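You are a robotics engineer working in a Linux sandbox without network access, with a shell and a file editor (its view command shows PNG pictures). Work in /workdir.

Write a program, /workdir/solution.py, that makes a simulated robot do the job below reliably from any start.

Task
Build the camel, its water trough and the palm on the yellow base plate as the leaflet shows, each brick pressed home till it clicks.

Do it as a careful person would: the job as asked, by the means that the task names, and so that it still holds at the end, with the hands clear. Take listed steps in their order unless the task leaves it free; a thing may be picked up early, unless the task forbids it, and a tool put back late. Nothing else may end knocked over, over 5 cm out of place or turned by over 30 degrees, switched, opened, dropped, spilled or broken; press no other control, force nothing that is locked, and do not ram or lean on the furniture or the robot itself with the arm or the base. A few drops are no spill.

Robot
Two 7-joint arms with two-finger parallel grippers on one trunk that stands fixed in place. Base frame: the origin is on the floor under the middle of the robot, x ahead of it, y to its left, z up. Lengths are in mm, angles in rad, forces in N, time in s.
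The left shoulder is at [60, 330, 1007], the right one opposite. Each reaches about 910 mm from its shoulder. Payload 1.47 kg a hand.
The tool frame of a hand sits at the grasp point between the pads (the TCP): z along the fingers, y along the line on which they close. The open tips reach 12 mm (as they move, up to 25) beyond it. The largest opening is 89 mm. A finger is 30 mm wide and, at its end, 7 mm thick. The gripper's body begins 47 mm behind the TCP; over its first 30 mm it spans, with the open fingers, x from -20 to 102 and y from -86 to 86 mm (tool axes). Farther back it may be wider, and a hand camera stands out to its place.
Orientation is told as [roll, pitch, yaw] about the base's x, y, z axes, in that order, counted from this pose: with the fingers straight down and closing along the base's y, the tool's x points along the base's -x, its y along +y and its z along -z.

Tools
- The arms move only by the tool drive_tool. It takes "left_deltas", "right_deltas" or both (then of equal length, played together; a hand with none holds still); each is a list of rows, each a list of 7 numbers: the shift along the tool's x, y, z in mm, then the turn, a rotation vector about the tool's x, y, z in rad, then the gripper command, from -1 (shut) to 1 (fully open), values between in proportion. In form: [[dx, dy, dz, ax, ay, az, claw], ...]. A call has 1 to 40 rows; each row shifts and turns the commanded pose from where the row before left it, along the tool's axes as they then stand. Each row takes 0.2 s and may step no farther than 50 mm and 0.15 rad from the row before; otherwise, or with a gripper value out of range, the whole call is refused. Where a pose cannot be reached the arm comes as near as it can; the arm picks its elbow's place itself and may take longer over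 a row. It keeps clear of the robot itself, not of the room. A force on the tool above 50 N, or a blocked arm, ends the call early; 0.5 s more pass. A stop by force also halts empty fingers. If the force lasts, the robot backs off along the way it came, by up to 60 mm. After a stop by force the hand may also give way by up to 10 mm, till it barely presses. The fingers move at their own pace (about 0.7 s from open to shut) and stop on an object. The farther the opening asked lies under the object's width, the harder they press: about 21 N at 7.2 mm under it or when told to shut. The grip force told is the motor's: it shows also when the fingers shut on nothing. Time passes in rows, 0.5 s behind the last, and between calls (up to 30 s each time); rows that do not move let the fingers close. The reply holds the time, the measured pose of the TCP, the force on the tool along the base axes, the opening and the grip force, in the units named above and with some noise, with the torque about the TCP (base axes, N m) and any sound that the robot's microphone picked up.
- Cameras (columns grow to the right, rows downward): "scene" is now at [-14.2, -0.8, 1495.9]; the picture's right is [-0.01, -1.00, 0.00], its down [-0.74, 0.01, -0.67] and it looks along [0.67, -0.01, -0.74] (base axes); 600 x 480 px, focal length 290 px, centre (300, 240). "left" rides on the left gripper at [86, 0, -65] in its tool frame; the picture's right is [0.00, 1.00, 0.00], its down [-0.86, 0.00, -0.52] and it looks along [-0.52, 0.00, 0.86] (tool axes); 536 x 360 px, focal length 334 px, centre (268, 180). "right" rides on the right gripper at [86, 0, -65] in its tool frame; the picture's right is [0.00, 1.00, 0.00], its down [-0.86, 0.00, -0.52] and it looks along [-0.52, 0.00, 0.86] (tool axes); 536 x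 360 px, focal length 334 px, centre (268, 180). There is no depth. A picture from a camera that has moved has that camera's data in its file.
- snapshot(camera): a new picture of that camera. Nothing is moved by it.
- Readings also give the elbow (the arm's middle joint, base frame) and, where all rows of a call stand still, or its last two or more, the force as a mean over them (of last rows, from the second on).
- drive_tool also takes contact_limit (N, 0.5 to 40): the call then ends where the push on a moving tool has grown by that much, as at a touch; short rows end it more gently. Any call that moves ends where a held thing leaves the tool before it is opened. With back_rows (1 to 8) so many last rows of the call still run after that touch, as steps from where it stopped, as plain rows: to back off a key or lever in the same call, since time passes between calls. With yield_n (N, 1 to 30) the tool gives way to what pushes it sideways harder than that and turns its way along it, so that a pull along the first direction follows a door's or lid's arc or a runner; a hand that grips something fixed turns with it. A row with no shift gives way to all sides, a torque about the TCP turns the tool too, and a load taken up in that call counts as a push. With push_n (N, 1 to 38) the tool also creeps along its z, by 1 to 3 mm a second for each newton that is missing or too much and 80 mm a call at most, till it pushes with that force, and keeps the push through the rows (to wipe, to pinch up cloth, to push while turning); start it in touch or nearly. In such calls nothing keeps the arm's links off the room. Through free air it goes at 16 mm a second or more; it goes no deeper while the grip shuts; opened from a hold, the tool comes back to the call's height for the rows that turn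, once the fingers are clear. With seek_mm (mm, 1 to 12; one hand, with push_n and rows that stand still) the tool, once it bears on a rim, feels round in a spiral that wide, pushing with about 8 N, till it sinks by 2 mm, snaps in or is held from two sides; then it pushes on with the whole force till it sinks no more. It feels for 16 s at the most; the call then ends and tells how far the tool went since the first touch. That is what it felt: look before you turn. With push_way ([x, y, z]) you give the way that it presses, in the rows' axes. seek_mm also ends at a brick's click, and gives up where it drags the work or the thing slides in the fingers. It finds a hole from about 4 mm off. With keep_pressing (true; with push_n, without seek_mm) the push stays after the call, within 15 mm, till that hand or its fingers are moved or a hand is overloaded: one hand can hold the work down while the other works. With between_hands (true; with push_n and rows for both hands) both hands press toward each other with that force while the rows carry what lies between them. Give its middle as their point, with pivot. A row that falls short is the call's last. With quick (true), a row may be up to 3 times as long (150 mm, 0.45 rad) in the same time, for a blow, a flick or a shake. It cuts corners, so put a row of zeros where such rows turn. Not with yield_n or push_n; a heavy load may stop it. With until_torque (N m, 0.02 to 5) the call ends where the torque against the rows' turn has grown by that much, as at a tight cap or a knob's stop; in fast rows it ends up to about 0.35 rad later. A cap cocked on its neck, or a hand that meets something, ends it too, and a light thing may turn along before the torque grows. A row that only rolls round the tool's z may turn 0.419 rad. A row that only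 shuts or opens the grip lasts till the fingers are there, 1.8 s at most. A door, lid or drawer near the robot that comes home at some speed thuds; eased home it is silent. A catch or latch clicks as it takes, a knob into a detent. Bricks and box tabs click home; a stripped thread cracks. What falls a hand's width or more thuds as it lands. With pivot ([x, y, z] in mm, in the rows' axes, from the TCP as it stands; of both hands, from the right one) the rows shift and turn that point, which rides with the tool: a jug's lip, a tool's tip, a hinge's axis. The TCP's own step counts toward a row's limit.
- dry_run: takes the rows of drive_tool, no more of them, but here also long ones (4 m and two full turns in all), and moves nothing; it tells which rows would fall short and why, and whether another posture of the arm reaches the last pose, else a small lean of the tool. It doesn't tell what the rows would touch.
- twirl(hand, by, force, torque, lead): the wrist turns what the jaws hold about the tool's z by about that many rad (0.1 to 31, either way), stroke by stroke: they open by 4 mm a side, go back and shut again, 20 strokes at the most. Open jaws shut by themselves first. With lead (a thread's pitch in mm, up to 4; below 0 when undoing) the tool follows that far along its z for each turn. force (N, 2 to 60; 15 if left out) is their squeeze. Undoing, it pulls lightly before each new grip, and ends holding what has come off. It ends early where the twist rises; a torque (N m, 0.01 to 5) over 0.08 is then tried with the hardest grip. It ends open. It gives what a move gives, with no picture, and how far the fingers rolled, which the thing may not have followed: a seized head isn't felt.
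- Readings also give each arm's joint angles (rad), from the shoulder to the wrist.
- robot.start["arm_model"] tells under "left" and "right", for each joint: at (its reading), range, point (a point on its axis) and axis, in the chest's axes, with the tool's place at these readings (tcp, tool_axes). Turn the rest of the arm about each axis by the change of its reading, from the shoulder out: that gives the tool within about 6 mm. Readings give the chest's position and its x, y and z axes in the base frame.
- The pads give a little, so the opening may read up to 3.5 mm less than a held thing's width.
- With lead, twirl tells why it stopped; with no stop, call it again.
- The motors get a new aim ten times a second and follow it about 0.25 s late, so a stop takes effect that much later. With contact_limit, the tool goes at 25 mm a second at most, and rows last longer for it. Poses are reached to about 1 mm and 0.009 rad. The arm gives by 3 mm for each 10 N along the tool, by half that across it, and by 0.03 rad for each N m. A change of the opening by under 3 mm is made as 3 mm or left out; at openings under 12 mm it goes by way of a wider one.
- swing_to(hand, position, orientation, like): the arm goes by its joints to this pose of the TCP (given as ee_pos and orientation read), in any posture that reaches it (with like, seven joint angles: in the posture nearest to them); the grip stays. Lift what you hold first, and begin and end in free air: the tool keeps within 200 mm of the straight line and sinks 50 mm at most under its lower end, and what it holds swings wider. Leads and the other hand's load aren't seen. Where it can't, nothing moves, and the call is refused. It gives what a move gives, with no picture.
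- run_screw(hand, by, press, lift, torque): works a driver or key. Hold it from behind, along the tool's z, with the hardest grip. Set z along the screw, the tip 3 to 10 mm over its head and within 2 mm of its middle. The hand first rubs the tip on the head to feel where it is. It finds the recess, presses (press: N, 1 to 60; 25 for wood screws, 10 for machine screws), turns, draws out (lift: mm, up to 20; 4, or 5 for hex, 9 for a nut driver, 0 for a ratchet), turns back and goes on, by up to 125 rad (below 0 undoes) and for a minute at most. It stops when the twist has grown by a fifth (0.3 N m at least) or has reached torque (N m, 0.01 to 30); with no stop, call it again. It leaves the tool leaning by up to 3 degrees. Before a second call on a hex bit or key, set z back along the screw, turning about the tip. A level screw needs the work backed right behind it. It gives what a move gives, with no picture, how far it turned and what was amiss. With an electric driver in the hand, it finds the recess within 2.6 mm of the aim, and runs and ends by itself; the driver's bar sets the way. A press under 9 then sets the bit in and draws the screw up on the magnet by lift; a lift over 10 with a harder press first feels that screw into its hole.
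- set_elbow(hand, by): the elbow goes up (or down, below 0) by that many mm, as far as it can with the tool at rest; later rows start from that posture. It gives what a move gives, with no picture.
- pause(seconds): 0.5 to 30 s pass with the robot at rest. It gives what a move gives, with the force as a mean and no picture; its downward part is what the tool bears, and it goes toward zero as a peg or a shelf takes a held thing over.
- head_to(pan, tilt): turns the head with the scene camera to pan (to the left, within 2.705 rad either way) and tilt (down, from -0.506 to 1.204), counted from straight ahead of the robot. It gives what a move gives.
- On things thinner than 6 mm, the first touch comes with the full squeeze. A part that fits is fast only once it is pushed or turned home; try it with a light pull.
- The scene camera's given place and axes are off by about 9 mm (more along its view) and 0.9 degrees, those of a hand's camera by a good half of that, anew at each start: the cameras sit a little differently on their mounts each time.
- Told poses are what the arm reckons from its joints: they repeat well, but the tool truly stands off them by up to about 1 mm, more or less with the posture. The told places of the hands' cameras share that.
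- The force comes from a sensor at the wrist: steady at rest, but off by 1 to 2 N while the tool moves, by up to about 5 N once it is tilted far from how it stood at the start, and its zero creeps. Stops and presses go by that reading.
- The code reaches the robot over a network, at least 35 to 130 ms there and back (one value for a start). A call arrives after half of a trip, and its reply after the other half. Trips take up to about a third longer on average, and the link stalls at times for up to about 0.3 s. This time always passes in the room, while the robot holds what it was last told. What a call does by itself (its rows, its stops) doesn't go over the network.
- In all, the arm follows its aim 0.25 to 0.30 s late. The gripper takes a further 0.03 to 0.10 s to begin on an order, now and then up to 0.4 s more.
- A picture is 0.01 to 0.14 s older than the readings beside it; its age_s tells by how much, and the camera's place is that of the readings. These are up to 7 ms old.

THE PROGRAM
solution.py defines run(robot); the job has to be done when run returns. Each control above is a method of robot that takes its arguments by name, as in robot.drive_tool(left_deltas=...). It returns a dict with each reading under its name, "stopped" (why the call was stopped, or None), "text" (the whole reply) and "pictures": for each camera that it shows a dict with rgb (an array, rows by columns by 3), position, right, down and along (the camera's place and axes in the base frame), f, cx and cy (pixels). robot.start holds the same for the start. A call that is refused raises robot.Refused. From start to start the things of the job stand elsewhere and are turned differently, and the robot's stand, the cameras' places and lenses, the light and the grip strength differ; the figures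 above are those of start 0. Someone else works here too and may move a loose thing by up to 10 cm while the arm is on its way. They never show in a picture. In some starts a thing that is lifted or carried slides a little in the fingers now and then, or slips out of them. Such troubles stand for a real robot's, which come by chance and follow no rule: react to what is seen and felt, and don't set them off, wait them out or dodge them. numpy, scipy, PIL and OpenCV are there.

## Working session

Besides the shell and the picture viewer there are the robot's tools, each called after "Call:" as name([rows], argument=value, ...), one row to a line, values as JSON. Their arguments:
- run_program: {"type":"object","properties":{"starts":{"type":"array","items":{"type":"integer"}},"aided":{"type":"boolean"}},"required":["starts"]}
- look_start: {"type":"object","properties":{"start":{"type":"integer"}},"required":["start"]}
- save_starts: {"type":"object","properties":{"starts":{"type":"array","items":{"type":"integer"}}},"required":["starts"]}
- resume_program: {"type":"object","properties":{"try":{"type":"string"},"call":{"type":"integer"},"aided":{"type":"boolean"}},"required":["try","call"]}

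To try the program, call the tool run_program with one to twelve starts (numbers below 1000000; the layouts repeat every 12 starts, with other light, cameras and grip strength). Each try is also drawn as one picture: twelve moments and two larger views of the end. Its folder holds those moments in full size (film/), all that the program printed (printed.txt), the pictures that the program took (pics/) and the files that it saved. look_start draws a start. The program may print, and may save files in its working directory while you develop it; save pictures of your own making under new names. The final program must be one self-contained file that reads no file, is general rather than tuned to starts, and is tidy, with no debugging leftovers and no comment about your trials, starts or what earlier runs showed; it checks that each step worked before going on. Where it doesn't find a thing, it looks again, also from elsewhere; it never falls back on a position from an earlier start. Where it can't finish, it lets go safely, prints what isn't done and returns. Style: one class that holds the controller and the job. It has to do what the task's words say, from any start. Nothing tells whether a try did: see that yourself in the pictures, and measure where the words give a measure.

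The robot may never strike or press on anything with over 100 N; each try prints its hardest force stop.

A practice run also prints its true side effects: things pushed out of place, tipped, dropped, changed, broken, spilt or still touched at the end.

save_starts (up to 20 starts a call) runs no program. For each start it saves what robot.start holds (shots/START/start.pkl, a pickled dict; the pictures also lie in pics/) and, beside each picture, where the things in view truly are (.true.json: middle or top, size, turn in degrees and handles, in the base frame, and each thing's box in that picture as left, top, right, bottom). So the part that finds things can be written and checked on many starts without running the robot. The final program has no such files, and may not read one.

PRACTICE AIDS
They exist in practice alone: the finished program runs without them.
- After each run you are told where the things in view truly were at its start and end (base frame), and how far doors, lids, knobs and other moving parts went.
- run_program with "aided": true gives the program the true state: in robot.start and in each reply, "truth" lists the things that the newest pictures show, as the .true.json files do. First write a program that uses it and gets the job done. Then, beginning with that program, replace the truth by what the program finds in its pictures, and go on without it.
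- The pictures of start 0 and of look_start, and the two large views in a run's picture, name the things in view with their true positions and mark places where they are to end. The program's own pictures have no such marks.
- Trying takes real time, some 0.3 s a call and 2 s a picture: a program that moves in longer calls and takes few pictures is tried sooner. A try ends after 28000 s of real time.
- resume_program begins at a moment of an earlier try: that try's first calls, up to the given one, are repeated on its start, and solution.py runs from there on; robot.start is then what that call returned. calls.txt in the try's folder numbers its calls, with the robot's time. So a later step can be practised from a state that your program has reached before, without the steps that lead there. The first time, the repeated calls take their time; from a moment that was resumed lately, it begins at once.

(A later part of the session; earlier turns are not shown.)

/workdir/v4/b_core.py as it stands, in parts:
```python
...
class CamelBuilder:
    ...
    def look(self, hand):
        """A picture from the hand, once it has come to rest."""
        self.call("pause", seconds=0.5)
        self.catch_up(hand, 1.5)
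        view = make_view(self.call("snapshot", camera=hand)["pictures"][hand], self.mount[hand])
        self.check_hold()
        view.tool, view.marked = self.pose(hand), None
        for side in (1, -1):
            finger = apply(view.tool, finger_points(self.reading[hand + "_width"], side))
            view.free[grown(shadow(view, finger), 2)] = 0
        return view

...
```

Call:
run_program(starts=[36,37,38,39,40,41,42,43,44,45,46,47])

```text
start 36: the program ran to its end; ended at 1118 s after 813 calls; force stops 0; side effects: none; picture: runs/023_start36/film.png
truly, at the start (base frame, mm): yellow base plate middle [703.0, -20.0, 745.0], turned -113.0 degrees; brown two-by-two brick middle [598.0, -106.0, 752.0], turned 91.0 degrees; brown two-by-two brick middle [632.0, -339.0, 752.0], turned -82.0 degrees; blue two-by-two brick middle [586.0, -197.0, 752.0], turned -76.0 degrees; orange two-by-two brick middle [758.0, 145.0, 752.0], turned -107.0 degrees; orange two-by-two brick middle [660.0, -197.0, 752.0], turned 97.0 degrees; orange two-by-eight brick middle [648.0, 274.0, 752.0], turned -97.0 degrees; orange two-by-two sloped brick middle [800.0, -174.0, 752.0], turned -70.0 degrees; red two-by-two brick middle [579.0, 357.0, 752.0], turned 107.0 degrees; orange two-by-two sloped brick middle [557.0, 294.0, 752.0], turned 94.0 degrees; orange two-by-two brick middle [690.0, -311.0, 752.0], turned -87.0 degrees; white two-by-two brick middle [637.0, -399.0, 752.0], turned -102.0 degrees; orange two-by-two brick middle [681.0, 467.0, 752.0], turned -113.0 degrees; orange two-by-three sloped brick middle [645.0, -463.0, 752.0], turned -108.0 degrees; brown two-by-two brick middle [724.0, 312.0, 752.0], turned 78.0 degrees; brown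 two-by-two brick middle [546.0, -322.0, 752.0], turned -83.0 degrees
truly, at the end (base frame, mm): yellow base plate middle [594.0, 10.0, 745.0], turned -89.0 degrees; brown two-by-two brick middle [593.0, 90.0, 758.0], turned 91.0 degrees; brown two-by-two brick middle [595.0, -86.0, 758.0], turned -89.0 degrees; blue two-by-two brick middle [595.0, -38.0, 758.0], turned -89.0 degrees; orange two-by-two brick middle [594.0, -6.0, 835.0], turned -89.0 degrees; orange two-by-eight brick middle [593.0, 42.0, 797.0], turned -89.0 degrees; orange two-by-two sloped brick middle [594.0, 26.0, 816.0], turned -89.0 degrees; orange two-by-two sloped brick middle [593.0, 90.0, 816.0], turned 91.0 degrees; white two-by-two brick middle [593.0, 58.0, 835.0], turned -89.0 degrees; orange two-by-two brick middle [594.0, -6.0, 816.0], turned -89.0 degrees; orange two-by-three sloped brick middle [594.0, -14.0, 854.0], turned -89.0 degrees; brown two-by-two brick middle [595.0, -86.0, 797.0], turned 91.0 degrees; brown two-by-two brick middle [595.0, -86.0, 777.0], turned 1.0 degrees; brown two-by-two brick middle [595.0, -86.0, 816.0], turned 91.0 degrees; green two-by-four brick middle [595.0, -86.0, 835.0], turned 1.0 degrees; green two-by-four brick middle [595.0, -86.0, 854.0], turned 91.0 degrees
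Looking again, because the green 2x4 brick has slipped out of the left hand.
The camel, its trough and the palm are built.

start 37: the program ran to its end; ended at 1015 s after 744 calls; force stops 0; side effects: none; picture: runs/023_start37/film.png
truly, at the start (base frame, mm): yellow base plate middle [729.0, 21.0, 745.0], turned -96.0 degrees; brown two-by-two brick middle [617.0, -134.0, 752.0], turned 58.0 degrees; brown two-by-two brick middle [782.0, -197.0, 752.0], turned -60.0 degrees; blue two-by-two brick middle [599.0, -214.0, 752.0], turned -72.0 degrees; orange two-by-two brick middle [727.0, 248.0, 752.0], turned -92.0 degrees; orange two-by-two brick middle [804.0, -287.0, 752.0], turned 79.0 degrees; orange two-by-eight brick middle [639.0, 312.0, 752.0], turned -93.0 degrees; orange two-by-two sloped brick middle [700.0, -156.0, 752.0], turned -95.0 degrees; red two-by-two brick middle [545.0, 345.0, 752.0], turned 99.0 degrees; orange two-by-two sloped brick middle [573.0, 232.0, 752.0], turned 103.0 degrees; orange two-by-two brick middle [643.0, -277.0, 752.0], turned -96.0 degrees; white two-by-two brick middle [639.0, -346.0, 752.0], turned -58.0 degrees; orange two-by-two brick middle [639.0, 463.0, 752.0], turned -71.0 degrees; orange two-by-three sloped brick middle [666.0, -460.0, 752.0], turned -77.0 degrees; brown two-by-two brick middle [777.0, 302.0, 752.0], turned 89.0 degrees; brown two-by-two brick middle [545.0, -361.0, 752.0], turned -89.0 degrees
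truly, at the end (base frame, mm): yellow base plate middle [597.0, 18.0, 745.0], turned -91.0 degrees; blue two-by-two brick middle [597.0, -30.0, 758.0], turned -91.0 degrees; orange two-by-eight brick middle [598.0, 50.0, 797.0], turned -90.0 degrees; orange two-by-two sloped brick middle [598.0, 34.0, 816.0], turned -90.0 degrees; orange two-by-two sloped brick middle [598.0, 98.0, 816.0], turned 90.0 degrees; white two-by-two brick middle [598.0, 66.0, 835.0], turned -90.0 degrees; orange two-by-three sloped brick middle [597.0, -6.0, 854.0], turned -90.0 degrees; brown two-by-two brick middle [596.0, -78.0, 758.0], turned 90.0 degrees; brown two-by-two brick middle [596.0, -78.0, 777.0], turned -90.0 degrees; brown two-by-two brick middle [596.0, -77.0, 797.0], turned 90.0 degrees; green two-by-four brick middle [596.0, -77.0, 854.0], turned 90.0 degrees; green two-by-four brick middle [596.0, -77.0, 835.0], turned 180.0 degrees; green two-by-two brick middle [596.0, -77.0, 873.0], turned 90.0 degrees
The camel, its trough and the palm are built.

start 38: the program ran to its end; ended at 1256 s after 1044 calls; force stops 0; side effects: none; picture: runs/023_start38/film.png
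truly, at the start (base frame, mm): yellow base plate middle [717.0, -10.0, 745.0], turned -122.0 degrees; brown two-by-two brick middle [651.0, -199.0, 752.0], turned 73.0 degrees; brown two-by-two brick middle [716.0, -377.0, 752.0], turned -67.0 degrees; blue two-by-two brick middle [570.0, -95.0, 752.0], turned -126.0 degrees; orange two-by-two brick middle [718.0, 232.0, 752.0], turned -76.0 degrees; orange two-by-two brick middle [736.0, -288.0, 752.0], turned 82.0 degrees; orange two-by-eight brick middle [773.0, 227.0, 752.0], turned -88.0 degrees; orange two-by-two sloped brick middle [732.0, -217.0, 752.0], turned -73.0 degrees; red two-by-two brick middle [590.0, 353.0, 752.0], turned 94.0 degrees; orange two-by-two sloped brick middle [658.0, 229.0, 752.0], turned 95.0 degrees; orange two-by-two brick middle [551.0, -208.0, 752.0], turned -70.0 degrees; white two-by-two brick middle [667.0, -307.0, 752.0], turned -90.0 degrees; orange two-by-two brick middle [643.0, 360.0, 752.0], turned -105.0 degrees; orange two-by-three sloped brick middle [572.0, -452.0, 752.0], turned -104.0 degrees; brown two-by-two brick middle [666.0, 289.0, 752.0], turned 86.0 degrees; brown two-by-two brick middle [588.0, -365.0, 752.0], turned -104.0 degrees
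truly, at the end (base frame, mm): yellow base plate middle [600.0, 36.0, 745.0], turned -89.0 degrees; brown two-by-two brick middle [716.0, -377.0, 752.0], turned -67.0 degrees; blue two-by-two brick middle [601.0, -12.0, 758.0], turned -89.0 degrees; orange two-by-two brick middle [718.0, 232.0, 752.0], turned -76.0 degrees; orange two-by-eight brick middle [600.0, 68.0, 797.0], turned -89.0 degrees; orange two-by-two sloped brick middle [732.0, -217.0, 752.0], turned -73.0 degrees; red two-by-two brick middle [572.0, 355.0, 752.0], turned 95.0 degrees; orange two-by-two sloped brick middle [599.0, 100.0, 816.0], turned -89.0 degrees; white two-by-two brick middle [667.0, -307.0, 752.0], turned -90.0 degrees; orange two-by-two brick middle [643.0, 360.0, 752.0], turned -105.0 degrees; orange two-by-three sloped brick middle [572.0, -452.0, 752.0], turned -104.0 degrees; brown two-by-two brick middle [666.0, 289.0, 752.0], turned 86.0 degrees; brown two-by-two brick middle [588.0, -365.0, 752.0], turned -104.0 degrees; brown two-by-two brick middle [621.0, 462.0, 752.0], turned 85.0 degrees; green two-by-four brick middle [727.0, 394.0, 752.0], turned 61.0 degrees; green two-by-four brick middle [839.0, -204.0, 752.0], turned 83.0 degrees
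Not finished, because the red 2x2 brick can't be put in place. Bricks not built in: red 2x2 brick, orange 2x2 sloped brick, white 2x2 brick, orange 2x2 brick, orange 2x2 brick, orange 2x3 sloped brick, brown 2x2 brick, brown 2x2 brick, brown 2x2 brick, brown 2x2 brick, green 2x4 brick, green 2x4 brick, green 2x2 brick.

start 39: the program ran to its end; ended at 1031 s after 780 calls; force stops 0; side effects: none; picture: runs/023_start39/film.png
truly, at the start (base frame, mm): yellow base plate middle [678.0, -28.0, 745.0], turned -100.0 degrees; brown two-by-two brick middle [655.0, -213.0, 752.0], turned 96.0 degrees; brown two-by-two brick middle [639.0, -329.0, 752.0], turned -82.0 degrees; blue two-by-two brick middle [551.0, -176.0, 752.0], turned -88.0 degrees; orange two-by-two brick middle [764.0, 157.0, 752.0], turned -65.0 degrees; orange two-by-two brick middle [722.0, -275.0, 752.0], turned 83.0 degrees; orange two-by-eight brick middle [777.0, 316.0, 752.0], turned -79.0 degrees; orange two-by-two sloped brick middle [781.0, -230.0, 752.0], turned -124.0 degrees; red two-by-two brick middle [701.0, 413.0, 752.0], turned 125.0 degrees; orange two-by-two sloped brick middle [566.0, 285.0, 752.0], turned 101.0 degrees; orange two-by-two brick middle [635.0, -273.0, 752.0], turned -76.0 degrees; white two-by-two brick middle [646.0, -414.0, 752.0], turned -119.0 degrees; orange two-by-two brick middle [647.0, 363.0, 752.0], turned -93.0 degrees; orange two-by-three sloped brick middle [587.0, -410.0, 752.0], turned -97.0 degrees; brown two-by-two brick middle [673.0, 266.0, 752.0], turned 54.0 degrees; brown two-by-two brick middle [555.0, -350.0, 752.0], turned -73.0 degrees
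truly, at the end (base frame, mm): yellow base plate middle [595.0, 3.0, 745.0], turned -92.0 degrees; brown two-by-two brick middle [595.0, 19.0, 758.0], turned 88.0 degrees; brown two-by-two brick middle [592.0, -92.0, 758.0], turned -92.0 degrees; blue two-by-two brick middle [594.0, -45.0, 758.0], turned -92.0 degrees; orange two-by-two brick middle [595.0, -13.0, 835.0], turned -92.0 degrees; orange two-by-two brick middle [597.0, 83.0, 777.0], turned 88.0 degrees; orange two-by-eight brick middle [596.0, 35.0, 797.0], turned -92.0 degrees; orange two-by-two sloped brick middle [595.0, 19.0, 816.0], turned -92.0 degrees; red two-by-two brick middle [596.0, 51.0, 816.0], turned 88.0 degrees; orange two-by-two sloped brick middle [597.0, 83.0, 816.0], turned 88.0 degrees; orange two-by-two brick middle [596.0, 19.0, 777.0], turned 178.0 degrees; white two-by-two brick middle [596.0, 51.0, 835.0], turned -92.0 degrees; orange two-by-two brick middle [595.0, -13.0, 816.0], turned -91.0 degrees; orange two-by-three sloped brick middle [594.0, -21.0, 854.0], turned -92.0 degrees; brown two-by-two brick middle [592.0, -93.0, 797.0], turned 88.0 degrees; brown two-by-two brick middle [592.0, -92.0, 777.0], turned -92.0 degrees
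The camel, its trough and the palm are built.

start 40: the program ran to its end; ended at 1147 s after 812 calls; force stops 0; side effects: none; picture: runs/023_start40/film.png
truly, at the start (base frame, mm): yellow base plate middle [717.0, -37.0, 745.0], turned -102.0 degrees; brown two-by-two brick middle [584.0, -99.0, 752.0], turned 63.0 degrees; brown two-by-two brick middle [636.0, -316.0, 752.0], turned -92.0 degrees; blue two-by-two brick middle [642.0, -190.0, 752.0], turned -107.0 degrees; orange two-by-two brick middle [708.0, 238.0, 752.0], turned -103.0 degrees; orange two-by-two brick middle [791.0, -266.0, 752.0], turned 63.0 degrees; orange two-by-eight brick middle [640.0, 232.0, 752.0], turned -93.0 degrees; orange two-by-two sloped brick middle [835.0, -85.0, 752.0], turned -116.0 degrees; red two-by-two brick middle [588.0, 337.0, 752.0], turned 90.0 degrees; orange two-by-two sloped brick middle [589.0, 265.0, 752.0], turned 95.0 degrees; orange two-by-two brick middle [677.0, -256.0, 752.0], turned -91.0 degrees; white two-by-two brick middle [609.0, -401.0, 752.0], turned -74.0 degrees; orange two-by-two brick middle [657.0, 387.0, 752.0], turned -103.0 degrees; orange two-by-three sloped brick middle [544.0, -413.0, 752.0], turned -88.0 degrees; brown two-by-two brick middle [784.0, 256.0, 752.0], turned 119.0 degrees; brown two-by-two brick middle [584.0, -336.0, 752.0], turned -76.0 degrees
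truly, at the end (base frame, mm): yellow base plate middle [599.0, 2.0, 745.0], turned -90.0 degrees; brown two-by-two brick middle [599.0, 18.0, 758.0], turned 90.0 degrees; brown two-by-two brick middle [600.0, -94.0, 758.0], turned -90.0 degrees; blue two-by-two brick middle [599.0, -46.0, 758.0], turned -90.0 degrees; orange two-by-two brick middle [599.0, 18.0, 777.0], turned -89.0 degrees; orange two-by-two brick middle [599.0, -14.0, 835.0], turned 91.0 degrees; orange two-by-eight brick middle [599.0, 34.0, 797.0], turned 90.0 degrees; orange two-by-two sloped brick middle [599.0, 18.0, 816.0], turned -90.0 degrees; red two-by-two brick middle [599.0, 50.0, 816.0], turned 91.0 degrees; orange two-by-two sloped brick middle [598.0, 82.0, 816.0], turned 91.0 degrees; orange two-by-two brick middle [598.0, 82.0, 777.0], turned -90.0 degrees; white two-by-two brick middle [599.0, 50.0, 835.0], turned -89.0 degrees; orange two-by-two brick middle [599.0, -14.0, 816.0], turned -90.0 degrees; orange two-by-three sloped brick middle [599.0, -22.0, 854.0], turned -89.0 degrees; brown two-by-two brick middle [600.0, -93.0, 816.0], turned 90.0 degrees; brown two-by-two brick middle [600.0, -94.0, 777.0], turned -90.0 degrees
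Looking again, because the brown 2x2 brick has slipped out of the right hand.
Looking again, because the brown 2x2 brick has slipped out of the right hand.
The camel, its trough and the palm are built.

start 41: the program ran to its end; ended at 1021 s after 751 calls; force stops 0; side effects: none; picture: runs/023_start41/film.png
truly, at the start (base frame, mm): yellow base plate middle [684.0, 22.0, 745.0], turned -55.0 degrees; brown two-by-two brick middle [717.0, -146.0, 752.0], turned 80.0 degrees; brown two-by-two brick middle [641.0, -211.0, 752.0], turned -69.0 degrees; blue two-by-two brick middle [577.0, -125.0, 752.0], turned -93.0 degrees; orange two-by-two brick middle [719.0, 259.0, 752.0], turned -79.0 degrees; orange two-by-two brick middle [742.0, -272.0, 752.0], turned 97.0 degrees; orange two-by-eight brick middle [653.0, 233.0, 752.0], turned -96.0 degrees; orange two-by-two sloped brick middle [697.0, -216.0, 752.0], turned -83.0 degrees; red two-by-two brick middle [601.0, 340.0, 752.0], turned 83.0 degrees; orange two-by-two sloped brick middle [596.0, 271.0, 752.0], turned 77.0 degrees; orange two-by-two brick middle [651.0, -279.0, 752.0], turned -101.0 degrees; white two-by-two brick middle [702.0, -436.0, 752.0], turned -107.0 degrees; orange two-by-two brick middle [647.0, 444.0, 752.0], turned -101.0 degrees; orange two-by-three sloped brick middle [584.0, -399.0, 752.0], turned -69.0 degrees; brown two-by-two brick middle [783.0, 222.0, 752.0], turned 71.0 degrees; brown two-by-two brick middle [641.0, -334.0, 752.0], turned -71.0 degrees
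truly, at the end (base frame, mm): yellow base plate middle [581.0, 32.0, 745.0], turned -90.0 degrees; brown two-by-two brick middle [582.0, 112.0, 758.0], turned 90.0 degrees; blue two-by-two brick middle [581.0, -16.0, 758.0], turned -90.0 degrees; orange two-by-two brick middle [581.0, 16.0, 816.0], turned -90.0 degrees; orange two-by-two brick middle [581.0, 48.0, 777.0], turned 90.0 degrees; orange two-by-eight brick middle [581.0, 64.0, 797.0], turned -90.0 degrees; orange two-by-two sloped brick middle [581.0, 48.0, 816.0], turned -90.0 degrees; red two-by-two brick middle [581.0, 80.0, 816.0], turned 90.0 degrees; orange two-by-two sloped brick middle [581.0, 112.0, 816.0], turned 90.0 degrees; orange two-by-two brick middle [582.0, 112.0, 777.0], turned -90.0 degrees; white two-by-two brick middle [581.0, 80.0, 835.0], turned -91.0 degrees; orange two-by-two brick middle [581.0, 16.0, 835.0], turned -90.0 degrees; orange two-by-three sloped brick middle [580.0, 8.0, 854.0], turned -90.0 degrees; brown two-by-two brick middle [580.0, -64.0, 797.0], turned -91.0 degrees; brown two-by-two brick middle [580.0, -64.0, 758.0], turned -90.0 degrees; brown two-by-two brick middle [580.0, -64.0, 777.0], turned 89.0 degrees
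The camel, its trough and the palm are built.

start 42: the program ran to its end; ended at 997 s after 739 calls; force stops 0; side effects: none; picture: runs/023_start42/film.png
truly, at the start (base frame, mm): yellow base plate middle [682.0, 25.0, 745.0], turned -121.0 degrees; brown two-by-two brick middle [766.0, -192.0, 752.0], turned 99.0 degrees; brown two-by-two brick middle [643.0, -336.0, 752.0], turned -90.0 degrees; blue two-by-two brick middle [639.0, -216.0, 752.0], turned -97.0 degrees; orange two-by-two brick middle [764.0, 198.0, 752.0], turned -92.0 degrees; orange two-by-two brick middle [701.0, -258.0, 752.0], turned 128.0 degrees; orange two-by-eight brick middle [643.0, 226.0, 752.0], turned -82.0 degrees; orange two-by-two sloped brick middle [622.0, -154.0, 752.0], turned -53.0 degrees; red two-by-two brick middle [697.0, 383.0, 752.0], turned 88.0 degrees; orange two-by-two sloped brick middle [635.0, 340.0, 752.0], turned 74.0 degrees; orange two-by-two brick middle [564.0, -211.0, 752.0], turned -77.0 degrees; white two-by-two brick middle [639.0, -397.0, 752.0], turned -78.0 degrees; orange two-by-two brick middle [643.0, 442.0, 752.0], turned -78.0 degrees; orange two-by-three sloped brick middle [554.0, -406.0, 752.0], turned -95.0 degrees; brown two-by-two brick middle [710.0, 296.0, 752.0], turned 103.0 degrees; brown two-by-two brick middle [579.0, -316.0, 752.0], turned -84.0 degrees
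truly, at the end (base frame, mm): yellow base plate middle [590.0, 16.0, 745.0], turned -91.0 degrees; brown two-by-two brick middle [590.0, 32.0, 758.0], turned -91.0 degrees; blue two-by-two brick middle [589.0, -32.0, 758.0], turned -91.0 degrees; orange two-by-two brick middle [590.0, 0.0, 816.0], turned -91.0 degrees; orange two-by-two brick middle [590.0, 32.0, 777.0], turned 89.0 degrees; orange two-by-eight brick middle [591.0, 48.0, 797.0], turned -91.0 degrees; orange two-by-two sloped brick middle [590.0, 31.0, 816.0], turned -91.0 degrees; red two-by-two brick middle [591.0, 63.0, 816.0], turned 89.0 degrees; orange two-by-two sloped brick middle [592.0, 96.0, 816.0], turned 89.0 degrees; orange two-by-two brick middle [592.0, 96.0, 777.0], turned -91.0 degrees; white two-by-two brick middle [591.0, 63.0, 835.0], turned -91.0 degrees; orange two-by-two brick middle [590.0, 0.0, 835.0], turned -91.0 degrees; orange two-by-three sloped brick middle [589.0, -8.0, 854.0], turned -91.0 degrees; brown two-by-two brick middle [588.0, -80.0, 777.0], turned 89.0 degrees; brown two-by-two brick middle [592.0, 96.0, 758.0], turned -91.0 degrees; brown two-by-two brick middle [588.0, -80.0, 758.0], turned -91.0 degrees
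The camel, its trough and the palm are built.

start 43: the program ran to its end; ended at 1059 s after 766 calls; force stops 0; side effects: none; picture: runs/023_start43/film.png
truly, at the start (base frame, mm): yellow base plate middle [712.0, 13.0, 745.0], turned -88.0 degrees; brown two-by-two brick middle [589.0, -147.0, 752.0], turned 102.0 degrees; brown two-by-two brick middle [764.0, -337.0, 752.0], turned -86.0 degrees; blue two-by-two brick middle [601.0, -92.0, 752.0], turned -99.0 degrees; orange two-by-two brick middle [694.0, 190.0, 752.0], turned -65.0 degrees; orange two-by-two brick middle [712.0, -141.0, 752.0], turned 101.0 degrees; orange two-by-eight brick middle [641.0, 308.0, 752.0], turned -86.0 degrees; orange two-by-two sloped brick middle [649.0, -181.0, 752.0], turned -100.0 degrees; red two-by-two brick middle [558.0, 328.0, 752.0], turned 89.0 degrees; orange two-by-two sloped brick middle [564.0, 245.0, 752.0], turned 56.0 degrees; orange two-by-two brick middle [642.0, -244.0, 752.0], turned -64.0 degrees; white two-by-two brick middle [630.0, -418.0, 752.0], turned -96.0 degrees; orange two-by-two brick middle [690.0, 441.0, 752.0], turned -100.0 degrees; orange two-by-three sloped brick middle [567.0, -394.0, 752.0], turned -95.0 degrees; brown two-by-two brick middle [772.0, 279.0, 752.0], turned 111.0 degrees; brown two-by-two brick middle [629.0, -331.0, 752.0], turned -51.0 degrees
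truly, at the end (base frame, mm): yellow base plate middle [597.0, 19.0, 745.0], turned -90.0 degrees; brown two-by-two brick middle [596.0, -78.0, 777.0], turned -90.0 degrees; blue two-by-two brick middle [597.0, -29.0, 758.0], turned -90.0 degrees; orange two-by-two brick middle [597.0, 2.0, 816.0], turned -90.0 degrees; orange two-by-eight brick middle [597.0, 50.0, 797.0], turned -90.0 degrees; orange two-by-two sloped brick middle [597.0, 34.0, 816.0], turned -90.0 degrees; orange two-by-two sloped brick middle [597.0, 98.0, 816.0], turned 90.0 degrees; white two-by-two brick middle [597.0, 66.0, 835.0], turned -90.0 degrees; orange two-by-three sloped brick middle [597.0, -6.0, 854.0], turned -90.0 degrees; brown two-by-two brick middle [596.0, -77.0, 758.0], turned -90.0 degrees; brown two-by-two brick middle [596.0, -78.0, 797.0], turned 90.0 degrees; green two-by-four brick middle [596.0, -78.0, 854.0], turned 90.0 degrees; green two-by-four brick middle [596.0, -78.0, 835.0], turned 0.0 degrees; green two-by-two brick middle [596.0, -78.0, 873.0], turned 90.0 degrees
Looking again, because the orange 2x8 brick has slipped out of the left hand.
Looking again, because the green 2x2 brick has slipped out of the right hand.
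The camel, its trough and the palm are built.

start 44: the program ran to its end; ended at 1056 s after 759 calls; force stops 0; side effects: none; picture: runs/023_start44/film.png
truly, at the start (base frame, mm): yellow base plate middle [689.0, 1.0, 745.0], turned -97.0 degrees; brown two-by-two brick middle [559.0, -128.0, 752.0], turned 68.0 degrees; brown two-by-two brick middle [705.0, -320.0, 752.0], turned -117.0 degrees; blue two-by-two brick middle [561.0, -202.0, 752.0], turned -71.0 degrees; orange two-by-two brick middle [783.0, 135.0, 752.0], turned -72.0 degrees; orange two-by-two brick middle [764.0, -200.0, 752.0], turned 95.0 degrees; orange two-by-eight brick middle [638.0, 255.0, 752.0], turned -92.0 degrees; orange two-by-two sloped brick middle [830.0, -192.0, 752.0], turned -92.0 degrees; red two-by-two brick middle [569.0, 336.0, 752.0], turned 64.0 degrees; orange two-by-two sloped brick middle [570.0, 217.0, 752.0], turned 83.0 degrees; orange two-by-two brick middle [654.0, -221.0, 752.0], turned -113.0 degrees; white two-by-two brick middle [615.0, -394.0, 752.0], turned -92.0 degrees; orange two-by-two brick middle [665.0, 452.0, 752.0], turned -78.0 degrees; orange two-by-three sloped brick middle [549.0, -441.0, 752.0], turned -83.0 degrees; brown two-by-two brick middle [738.0, 250.0, 752.0], turned 57.0 degrees; brown two-by-two brick middle [597.0, -342.0, 752.0], turned -76.0 degrees
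truly, at the end (base frame, mm): yellow base plate middle [600.0, 33.0, 745.0], turned -90.0 degrees; brown two-by-two brick middle [600.0, 113.0, 758.0], turned 90.0 degrees; brown two-by-two brick middle [600.0, -63.0, 758.0], turned -90.0 degrees; blue two-by-two brick middle [600.0, -15.0, 758.0], turned -90.0 degrees; orange two-by-two brick middle [600.0, 17.0, 835.0], turned -90.0 degrees; orange two-by-two brick middle [600.0, 49.0, 777.0], turned 90.0 degrees; orange two-by-eight brick middle [600.0, 65.0, 797.0], turned -90.0 degrees; orange two-by-two sloped brick middle [600.0, 49.0, 816.0], turned -90.0 degrees; red two-by-two brick middle [600.0, 81.0, 816.0], turned 90.0 degrees; orange two-by-two sloped brick middle [600.0, 113.0, 816.0], turned 90.0 degrees; white two-by-two brick middle [600.0, 81.0, 835.0], turned -90.0 degrees; orange two-by-two brick middle [600.0, 17.0, 816.0], turned -90.0 degrees; orange two-by-three sloped brick middle [600.0, 9.0, 854.0], turned -90.0 degrees; brown two-by-two brick middle [600.0, -63.0, 777.0], turned 90.0 degrees; brown two-by-two brick middle [600.0, -63.0, 796.0], turned 0.0 degrees; green two-by-four brick middle [600.0, -63.0, 854.0], turned 90.0 degrees
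The camel, its trough and the palm are built.

start 45: the program ran to its end; ended at 1090 s after 766 calls; force stops 0; side effects: none; picture: runs/023_start45/film.png
truly, at the start (base frame, mm): yellow base plate middle [688.0, -26.0, 745.0], turned -111.0 degrees; brown two-by-two brick middle [774.0, -199.0, 752.0], turned 93.0 degrees; brown two-by-two brick middle [652.0, -318.0, 752.0], turned -98.0 degrees; blue two-by-two brick middle [571.0, -99.0, 752.0], turned -96.0 degrees; orange two-by-two brick middle [730.0, 147.0, 752.0], turned -66.0 degrees; orange two-by-two brick middle [710.0, -261.0, 752.0], turned 103.0 degrees; orange two-by-eight brick middle [653.0, 307.0, 752.0], turned -91.0 degrees; orange two-by-two sloped brick middle [808.0, -110.0, 752.0], turned -108.0 degrees; red two-by-two brick middle [575.0, 336.0, 752.0], turned 95.0 degrees; orange two-by-two sloped brick middle [551.0, 282.0, 752.0], turned 81.0 degrees; orange two-by-two brick middle [603.0, -187.0, 752.0], turned -125.0 degrees; white two-by-two brick middle [638.0, -374.0, 752.0], turned -92.0 degrees; orange two-by-two brick middle [670.0, 414.0, 752.0], turned -104.0 degrees; orange two-by-three sloped brick middle [701.0, -424.0, 752.0], turned -73.0 degrees; brown two-by-two brick middle [645.0, 195.0, 752.0], turned 120.0 degrees; brown two-by-two brick middle [714.0, -357.0, 752.0], turned -93.0 degrees
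truly, at the end (base frame, mm): yellow base plate middle [587.0, 0.0, 745.0], turned -89.0 degrees; brown two-by-two brick middle [589.0, -95.0, 816.0], turned 91.0 degrees; brown two-by-two brick middle [587.0, 16.0, 758.0], turned -89.0 degrees; blue two-by-two brick middle [588.0, -48.0, 758.0], turned -89.0 degrees; orange two-by-two brick middle [588.0, -16.0, 816.0], turned -89.0 degrees; orange two-by-two brick middle [587.0, 16.0, 777.0], turned 91.0 degrees; orange two-by-eight brick middle [586.0, 32.0, 797.0], turned -89.0 degrees; orange two-by-two sloped brick middle [587.0, 16.0, 816.0], turned -89.0 degrees; red two-by-two brick middle [586.0, 48.0, 816.0], turned 91.0 degrees; orange two-by-two sloped brick middle [585.0, 80.0, 816.0], turned 91.0 degrees; orange two-by-two brick middle [585.0, 80.0, 777.0], turned -89.0 degrees; white two-by-two brick middle [586.0, 48.0, 835.0], turned -89.0 degrees; orange two-by-two brick middle [588.0, -16.0, 835.0], turned -89.0 degrees; orange two-by-three sloped brick middle [588.0, -24.0, 854.0], turned -89.0 degrees; brown two-by-two brick middle [589.0, -96.0, 777.0], turned 91.0 degrees; brown two-by-two brick middle [589.0, -96.0, 758.0], turned -89.0 degrees
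Looking again, because the orange 2x2 sloped brick has slipped out of the right hand.
The camel, its trough and the palm are built.

start 46: the program ran to its end; ended at 1067 s after 786 calls; force stops 0; side effects: none; picture: runs/023_start46/film.png
truly, at the start (base frame, mm): yellow base plate middle [665.0, -3.0, 745.0], turned -91.0 degrees; brown two-by-two brick middle [557.0, -139.0, 752.0], turned 68.0 degrees; brown two-by-two brick middle [683.0, -346.0, 752.0], turned -83.0 degrees; blue two-by-two brick middle [624.0, -219.0, 752.0], turned -89.0 degrees; orange two-by-two brick middle [751.0, 125.0, 752.0], turned -123.0 degrees; orange two-by-two brick middle [710.0, -266.0, 752.0], turned 98.0 degrees; orange two-by-eight brick middle [642.0, 298.0, 752.0], turned -91.0 degrees; orange two-by-two sloped brick middle [746.0, -116.0, 752.0], turned -89.0 degrees; red two-by-two brick middle [550.0, 332.0, 752.0], turned 102.0 degrees; orange two-by-two sloped brick middle [563.0, 230.0, 752.0], turned 59.0 degrees; orange two-by-two brick middle [643.0, -270.0, 752.0], turned -89.0 degrees; white two-by-two brick middle [594.0, -395.0, 752.0], turned -102.0 degrees; orange two-by-two brick middle [782.0, 358.0, 752.0], turned -75.0 degrees; orange two-by-three sloped brick middle [706.0, -406.0, 752.0], turned -103.0 degrees; brown two-by-two brick middle [830.0, 300.0, 752.0], turned 62.0 degrees; brown two-by-two brick middle [576.0, -337.0, 752.0], turned -99.0 degrees
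truly, at the end (base frame, mm): yellow base plate middle [593.0, 17.0, 745.0], turned -86.0 degrees; brown two-by-two brick middle [600.0, -78.0, 777.0], turned -86.0 degrees; blue two-by-two brick middle [596.0, -30.0, 758.0], turned -86.0 degrees; orange two-by-two brick middle [594.0, 1.0, 816.0], turned -86.0 degrees; orange two-by-eight brick middle [590.0, 49.0, 797.0], turned -86.0 degrees; orange two-by-two sloped brick middle [591.0, 33.0, 816.0], turned -86.0 degrees; orange two-by-two sloped brick middle [587.0, 97.0, 816.0], turned 95.0 degrees; white two-by-two brick middle [589.0, 65.0, 835.0], turned -85.0 degrees; orange two-by-two brick middle [594.0, 1.0, 835.0], turned -86.0 degrees; orange two-by-three sloped brick middle [594.0, -7.0, 854.0], turned -86.0 degrees; brown two-by-two brick middle [600.0, -78.0, 816.0], turned 95.0 degrees; brown two-by-two brick middle [600.0, -78.0, 758.0], turned -86.0 degrees; brown two-by-two brick middle [600.0, -78.0, 796.0], turned 95.0 degrees; green two-by-four brick middle [600.0, -79.0, 835.0], turned 5.0 degrees; green two-by-four brick middle [600.0, -79.0, 854.0], turned 95.0 degrees; green two-by-two brick middle [600.0, -79.0, 873.0], turned 95.0 degrees
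The camel, its trough and the palm are built.

start 47: the program ran to its end; ended at 1306 s after 893 calls; force stops 0; side effects: none; picture: runs/023_start47/film.png
truly, at the start (base frame, mm): yellow base plate middle [701.0, 30.0, 745.0], turned -53.0 degrees; brown two-by-two brick middle [656.0, -188.0, 752.0], turned 127.0 degrees; brown two-by-two brick middle [667.0, -338.0, 752.0], turned -70.0 degrees; blue two-by-two brick middle [562.0, -101.0, 752.0], turned -65.0 degrees; orange two-by-two brick middle [705.0, 172.0, 752.0], turned -83.0 degrees; orange two-by-two brick middle [819.0, -276.0, 752.0], turned 119.0 degrees; orange two-by-eight brick middle [638.0, 314.0, 752.0], turned -89.0 degrees; orange two-by-two sloped brick middle [772.0, -137.0, 752.0], turned -95.0 degrees; red two-by-two brick middle [545.0, 345.0, 752.0], turned 100.0 degrees; orange two-by-two sloped brick middle [610.0, 184.0, 752.0], turned 121.0 degrees; orange two-by-two brick middle [756.0, -264.0, 752.0], turned -115.0 degrees; white two-by-two brick middle [689.0, -280.0, 752.0], turned -52.0 degrees; orange two-by-two brick middle [710.0, 431.0, 752.0], turned -90.0 degrees; orange two-by-three sloped brick middle [552.0, -392.0, 752.0], turned -91.0 degrees; brown two-by-two brick middle [789.0, 241.0, 752.0], turned 72.0 degrees; brown two-by-two brick middle [554.0, -329.0, 752.0], turned -81.0 degrees
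truly, at the end (base frame, mm): yellow base plate middle [604.0, 15.0, 745.0], turned -89.0 degrees; brown two-by-two brick middle [603.0, 31.0, 758.0], turned 91.0 degrees; brown two-by-two brick middle [605.0, -81.0, 777.0], turned -89.0 degrees; blue two-by-two brick middle [604.0, -33.0, 758.0], turned -89.0 degrees; orange two-by-two brick middle [603.0, 31.0, 777.0], turned -89.0 degrees; orange two-by-two brick middle [604.0, -1.0, 835.0], turned 91.0 degrees; orange two-by-eight brick middle [603.0, 47.0, 797.0], turned -89.0 degrees; orange two-by-two sloped brick middle [603.0, 31.0, 816.0], turned -89.0 degrees; red two-by-two brick middle [603.0, 63.0, 816.0], turned -179.0 degrees; orange two-by-two sloped brick middle [602.0, 95.0, 816.0], turned 91.0 degrees; orange two-by-two brick middle [603.0, 95.0, 777.0], turned -89.0 degrees; white two-by-two brick middle [603.0, 63.0, 835.0], turned -89.0 degrees; orange two-by-two brick middle [604.0, -1.0, 816.0], turned -89.0 degrees; orange two-by-three sloped brick middle [604.0, -10.0, 854.0], turned -89.0 degrees; brown two-by-two brick middle [605.0, -81.0, 758.0], turned -89.0 degrees; brown two-by-two brick middle [603.0, 95.0, 758.0], turned -89.0 degrees
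Looking again, because the orange 2x2 brick has slipped out of the left hand.
Looking again, because the red 2x2 brick has slipped out of the left hand.
Looking again, because the brown 2x2 brick has slipped out of the right hand.
The camel, its trough and the palm are built.
```

```bash
cd /workdir; cat mont.py; head -c 600 runs/023_start38/calls.txt; grep -n "snapshot" runs/023_start38/calls.txt | awk '{printf "%s ", $0}' | sed 's/snapshot//g' | cut -c1-2600; ls runs/023_start38/pics/*.png | wc -l
```

```text
import pickle,sys,cv2,numpy as np
def mont(ims,cols,out,scale=1,labels=None):
    ims=[cv2.resize(np.ascontiguousarray(i),None,fx=scale,fy=scale,interpolation=cv2.INTER_CUBIC if scale>1 else cv2.INTER_AREA) for i in ims]
    H=max(i.shape[0] for i in ims);W=max(i.shape[1] for i in ims)
    rows=-(-len(ims)//cols); M=np.zeros((H*rows,W*cols,3),np.uint8)
    for k,i in enumerate(ims):
        y,x=H*(k//cols),W*(k%cols); M[y:y+i.shape[0],x:x+i.shape[1]]=i
        cv2.putText(M,str(labels[k] if labels else k),(x+3,y+14),0,0.5,(255,0,255),1)
    cv2.imwrite(out,M[:,:,::-1])
if __name__=='__main__':
    S=pickle.load(open(sys.argv[1]+'/shots.pkl','rb'))
    idx=eval(sys.argv[2]); mont([S[i]['rgb'] for i in idx],int(sys.argv[3]),'tmp/m.png',float(sys.argv[4]) if len(sys.argv)>4 else 1,[f"{i} {S[i]['tag']}" for i in idx])
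1 7.6 s drive_tool
2 9.0 s swing_to
3 12.2 s drive_tool
4 14.4 s swing_to
5 15.6 s head_to
6 15.7 s snapshot
7 19.0 s drive_tool
8 20.1 s pause
9 20.1 s snapshot
10 22.9 s drive_tool
11 23.9 s pause
12 24.0 s snapshot
13 27.6 s drive_tool
14 28.7 s pause
15 28.7 s snapshot
16 32.2 s drive_tool
17 33.2 s pause
18 33.3 s snapshot
19 36.9 s drive_tool
20 37.9 s pause
21 38.0 s snapshot
22 47.2 s drive_tool
23 51.5 s drive_tool
24 53.1 s drive_tool
25 54.1 s pause
26 54.2 s snapshot
27 63.7 s drive_tool
28 64.8 s pause
29 64.8 s snapshot
30 74.2 s drive_tool
31 75.2 s pause
32 75.3 s snapshot
33 76:6 15.7 s  9:9 20.1 s  12:12 24.0 s  15:15 28.7 s  18:18 33.3 s  21:21 38.0 s  26:26 54.2 s  29:29 64.8 s  32:32 75.3 s  35:35 79.3 s  38:38 82.9 s  42:42 92.0 s  45:45 96.0 s  48:48 100.7 s  51:51 105.3 s  54:54 110.0 s  57:57 118.7 s  60:60 122.2 s  63:63 126.6 s  67:67 138.4 s  75:75 149.1 s  82:82 161.3 s  90:90 174.7 s  93:93 178.6 s  101:101 192.1 s  104:104 194.6 s  118:118 206.4 s  121:121 208.7 s  137:137 222.4 s  141:141 231.1 s  149:149 243.5 s  152:152 246.8 s  167:167 259.7 s  171:171 266.9 s  179:179 277.2 s  182:182 280.3 s  197:197 292.9 s  200:200 297.4 s  208:208 307.4 s  224:224 321.4 s  227:227 326.7 s  235:235 338.4 s  238:238 341.7 s  254:254 355.5 s  258:258 368.1 s  266:266 381.6 s  273:273 395.9 s  281:281 407.2 s  297:297 423.0 s  309:309 434.9 s  312:312 442.9 s  320:320 461.0 s  323:323 463.8 s  339:339 477.6 s  342:342 482.8 s  350:350 497.1 s  353:353 500.6 s  357:357 504.2 s  360:360 506.7 s  363:363 509.7 s  367:367 513.5 s  370:370 515.9 s  373:373 518.5 s  377:377 522.5 s  380:380 525.0 s  383:383 528.0 s  387:387 531.6 s  390:390 534.1 s  393:393 537.2 s  397:397 540.7 s  400:400 543.1 s  403:403 546.1 s  407:407 549.8 s  410:410 556.4 s  417:417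 568.2 s  425:425 578.5 s  428:428 582.0 s  432:432 585.7 s  435:435 588.2 s  438:438 591.4 s  442:442 595.3 s  445:445 597.8 s  448:448 600.8 s  452:452 604.6 s  455:455 607.1 s  458:458 610.1 s  462:462 613.8 s  465:465 616.3 s  468:468 619.3 s  472:472 623.2 s  475:475 625.7 s  478:478 628.9 s  482:482 632.6 s  485:485 637.8 s  492:492 647.7 s  500:500 658.7 s  503:503 662.4 s  507:507 666.0 s  510:510 669.1 s  513:513 672.1 s  517:517 675.9 s  520:520 678.4 s  523:523 681.5 s  527:527 685.2 s  530:530 687.6 s  533:533 690.2 s  537:537 694.0 s  540:540 696.2 s  543:543 698.6 s  547:547 702.1 s  550:550 704.6 s  553:553 707.2 s  557:557 710.8 s  560:560 716.0 s  567:567 725.6 s  575:575 736.1 s  578:578 739.6 s  582:582 743.4 s  585:585 745.9 s  588:588 748.8 s  592:592 752.7 s  595:595 755.0 s  598:598 758.1 s  602:602 761.5 s  605:605 764.0 s  608:608 767.1 s  612:612 770.9 s  615:615 773.5 s  618:618 776.5 s  622:622 780.3 s  625:625 782.8 s  628:628 785.6 s  632:632 789.6 s  635:635 794.4 s  643:643 811.0 s  651:651 825.0 s  655:655 832.0 s  663:663 842.7 s  666:666 846.4 s  670:670 850.2 s  673:673 852.7 s  676:676 855.7 s  680:680 859.5 s  683:683 861.9 s  686:686 864.6 s  690:690 868.5 s  693:693 871.0 s  696:696 874.0 s  700:700 877.6 s  703:703 880.1 s  706:706 882.9 s  710:710 886.7 s  713:713 889.3 s  716:716 891.9 s  720:720 895.6 s  723:723 901.0 s  730:730 910.5
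242
```

```bash
cd /workdir && ls && wc -l a_vis.py b_core.py c_job.py solution.py && sed -n 300,360p runs/023_start38/calls.txt | cut -c1-220
```

```text
a_vis.py
b_core.py
base.py
c_job.py
ctl0.py
dbg.py
dev.py
dv.py
e1.py
e2.py
e3.py
e4.py
e5.py
e6.py
e_7a.py
e_7b.py
e_7c.py
e_7d.py
e_7e.py
e_8a.py
ed.py
fin.py
lg.sh
m0.py
mk.sh
mont.py
pics
plot.py
pp.sh
probe.py
runs
sh.py
shots
sm.py
solution.py
start0
t1.py
t10.py
t11.py
t12.py
t13.py
t14.py
t15.py
t16.py
t17.py
t18.py
t19.py
t2.py
t20.py
t21.py
t22.py
t23.py
t24.py
t25.py
t26.py
t27.py
t28.py
t29.py
t2b.py
t3.py
t30.py
t31.py
t32.py
t33.py
t34.py
t35.py
t36.py
t37.py
t38.py
t39.py
t4.py
t40.py
t41.py
t42.py
t43.py
t5.py
t6.py
t7.py
t8.py
t9.py
tmp
tr.py
v1
v2
v3
v4
vis.py
x1.py
x2.py
x3.py
x4.py
   467 a_vis.py
   786 b_core.py
   498 c_job.py
  1751 solution.py
  3502 total
300 428.1 s drive_tool
301 428.9 s drive_tool
302 429.7 s drive_tool
303 430.4 s drive_tool
304 431.2 s drive_tool
305 432.0 s drive_tool
306 432.9 s drive_tool
307 433.8 s drive_tool
308 434.9 s pause
309 434.9 s snapshot
310 441.8 s drive_tool
311 442.8 s pause
312 442.9 s snapshot
313 448.8 s drive_tool
314 450.7 s drive_tool
315 451.9 s drive_tool
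316 452.9 s drive_tool
317 454.0 s drive_tool
318 459.9 s drive_tool
319 460.9 s pause
320 461.0 s snapshot
321 462.7 s drive_tool
322 463.8 s pause
323 463.8 s snapshot
324 465.4 s drive_tool
325 466.2 s drive_tool
326 466.9 s drive_tool
327 467.7 s drive_tool
328 468.6 s drive_tool
329 469.4 s drive_tool
330 470.2 s drive_tool
331 471.0 s drive_tool
332 471.8 s drive_tool
333 472.5 s drive_tool
334 473.3 s drive_tool
335 474.1 s drive_tool
336 475.3 s drive_tool
337 476.5 s drive_tool
338 477.5 s pause
339 477.6 s snapshot
340 481.8 s drive_tool
341 482.8 s pause
342 482.8 s snapshot
343 486.9 s drive_tool
344 488.8 s drive_tool
345 490.0 s drive_tool
346 490.9 s drive_tool
347 492.1 s drive_tool
348 496.0 s drive_tool
349 497.0 s pause
350 497.1 s snapshot
351 499.5 s drive_tool
352 500.6 s pause
353 500.6 s snapshot
354 502.4 s drive_tool
355 503.1 s drive_tool
356 504.2 s pause
357 504.2 s snapshot
358 505.6 s drive_tool
359 506.6 s pause
360 506.7 s snapshot
```

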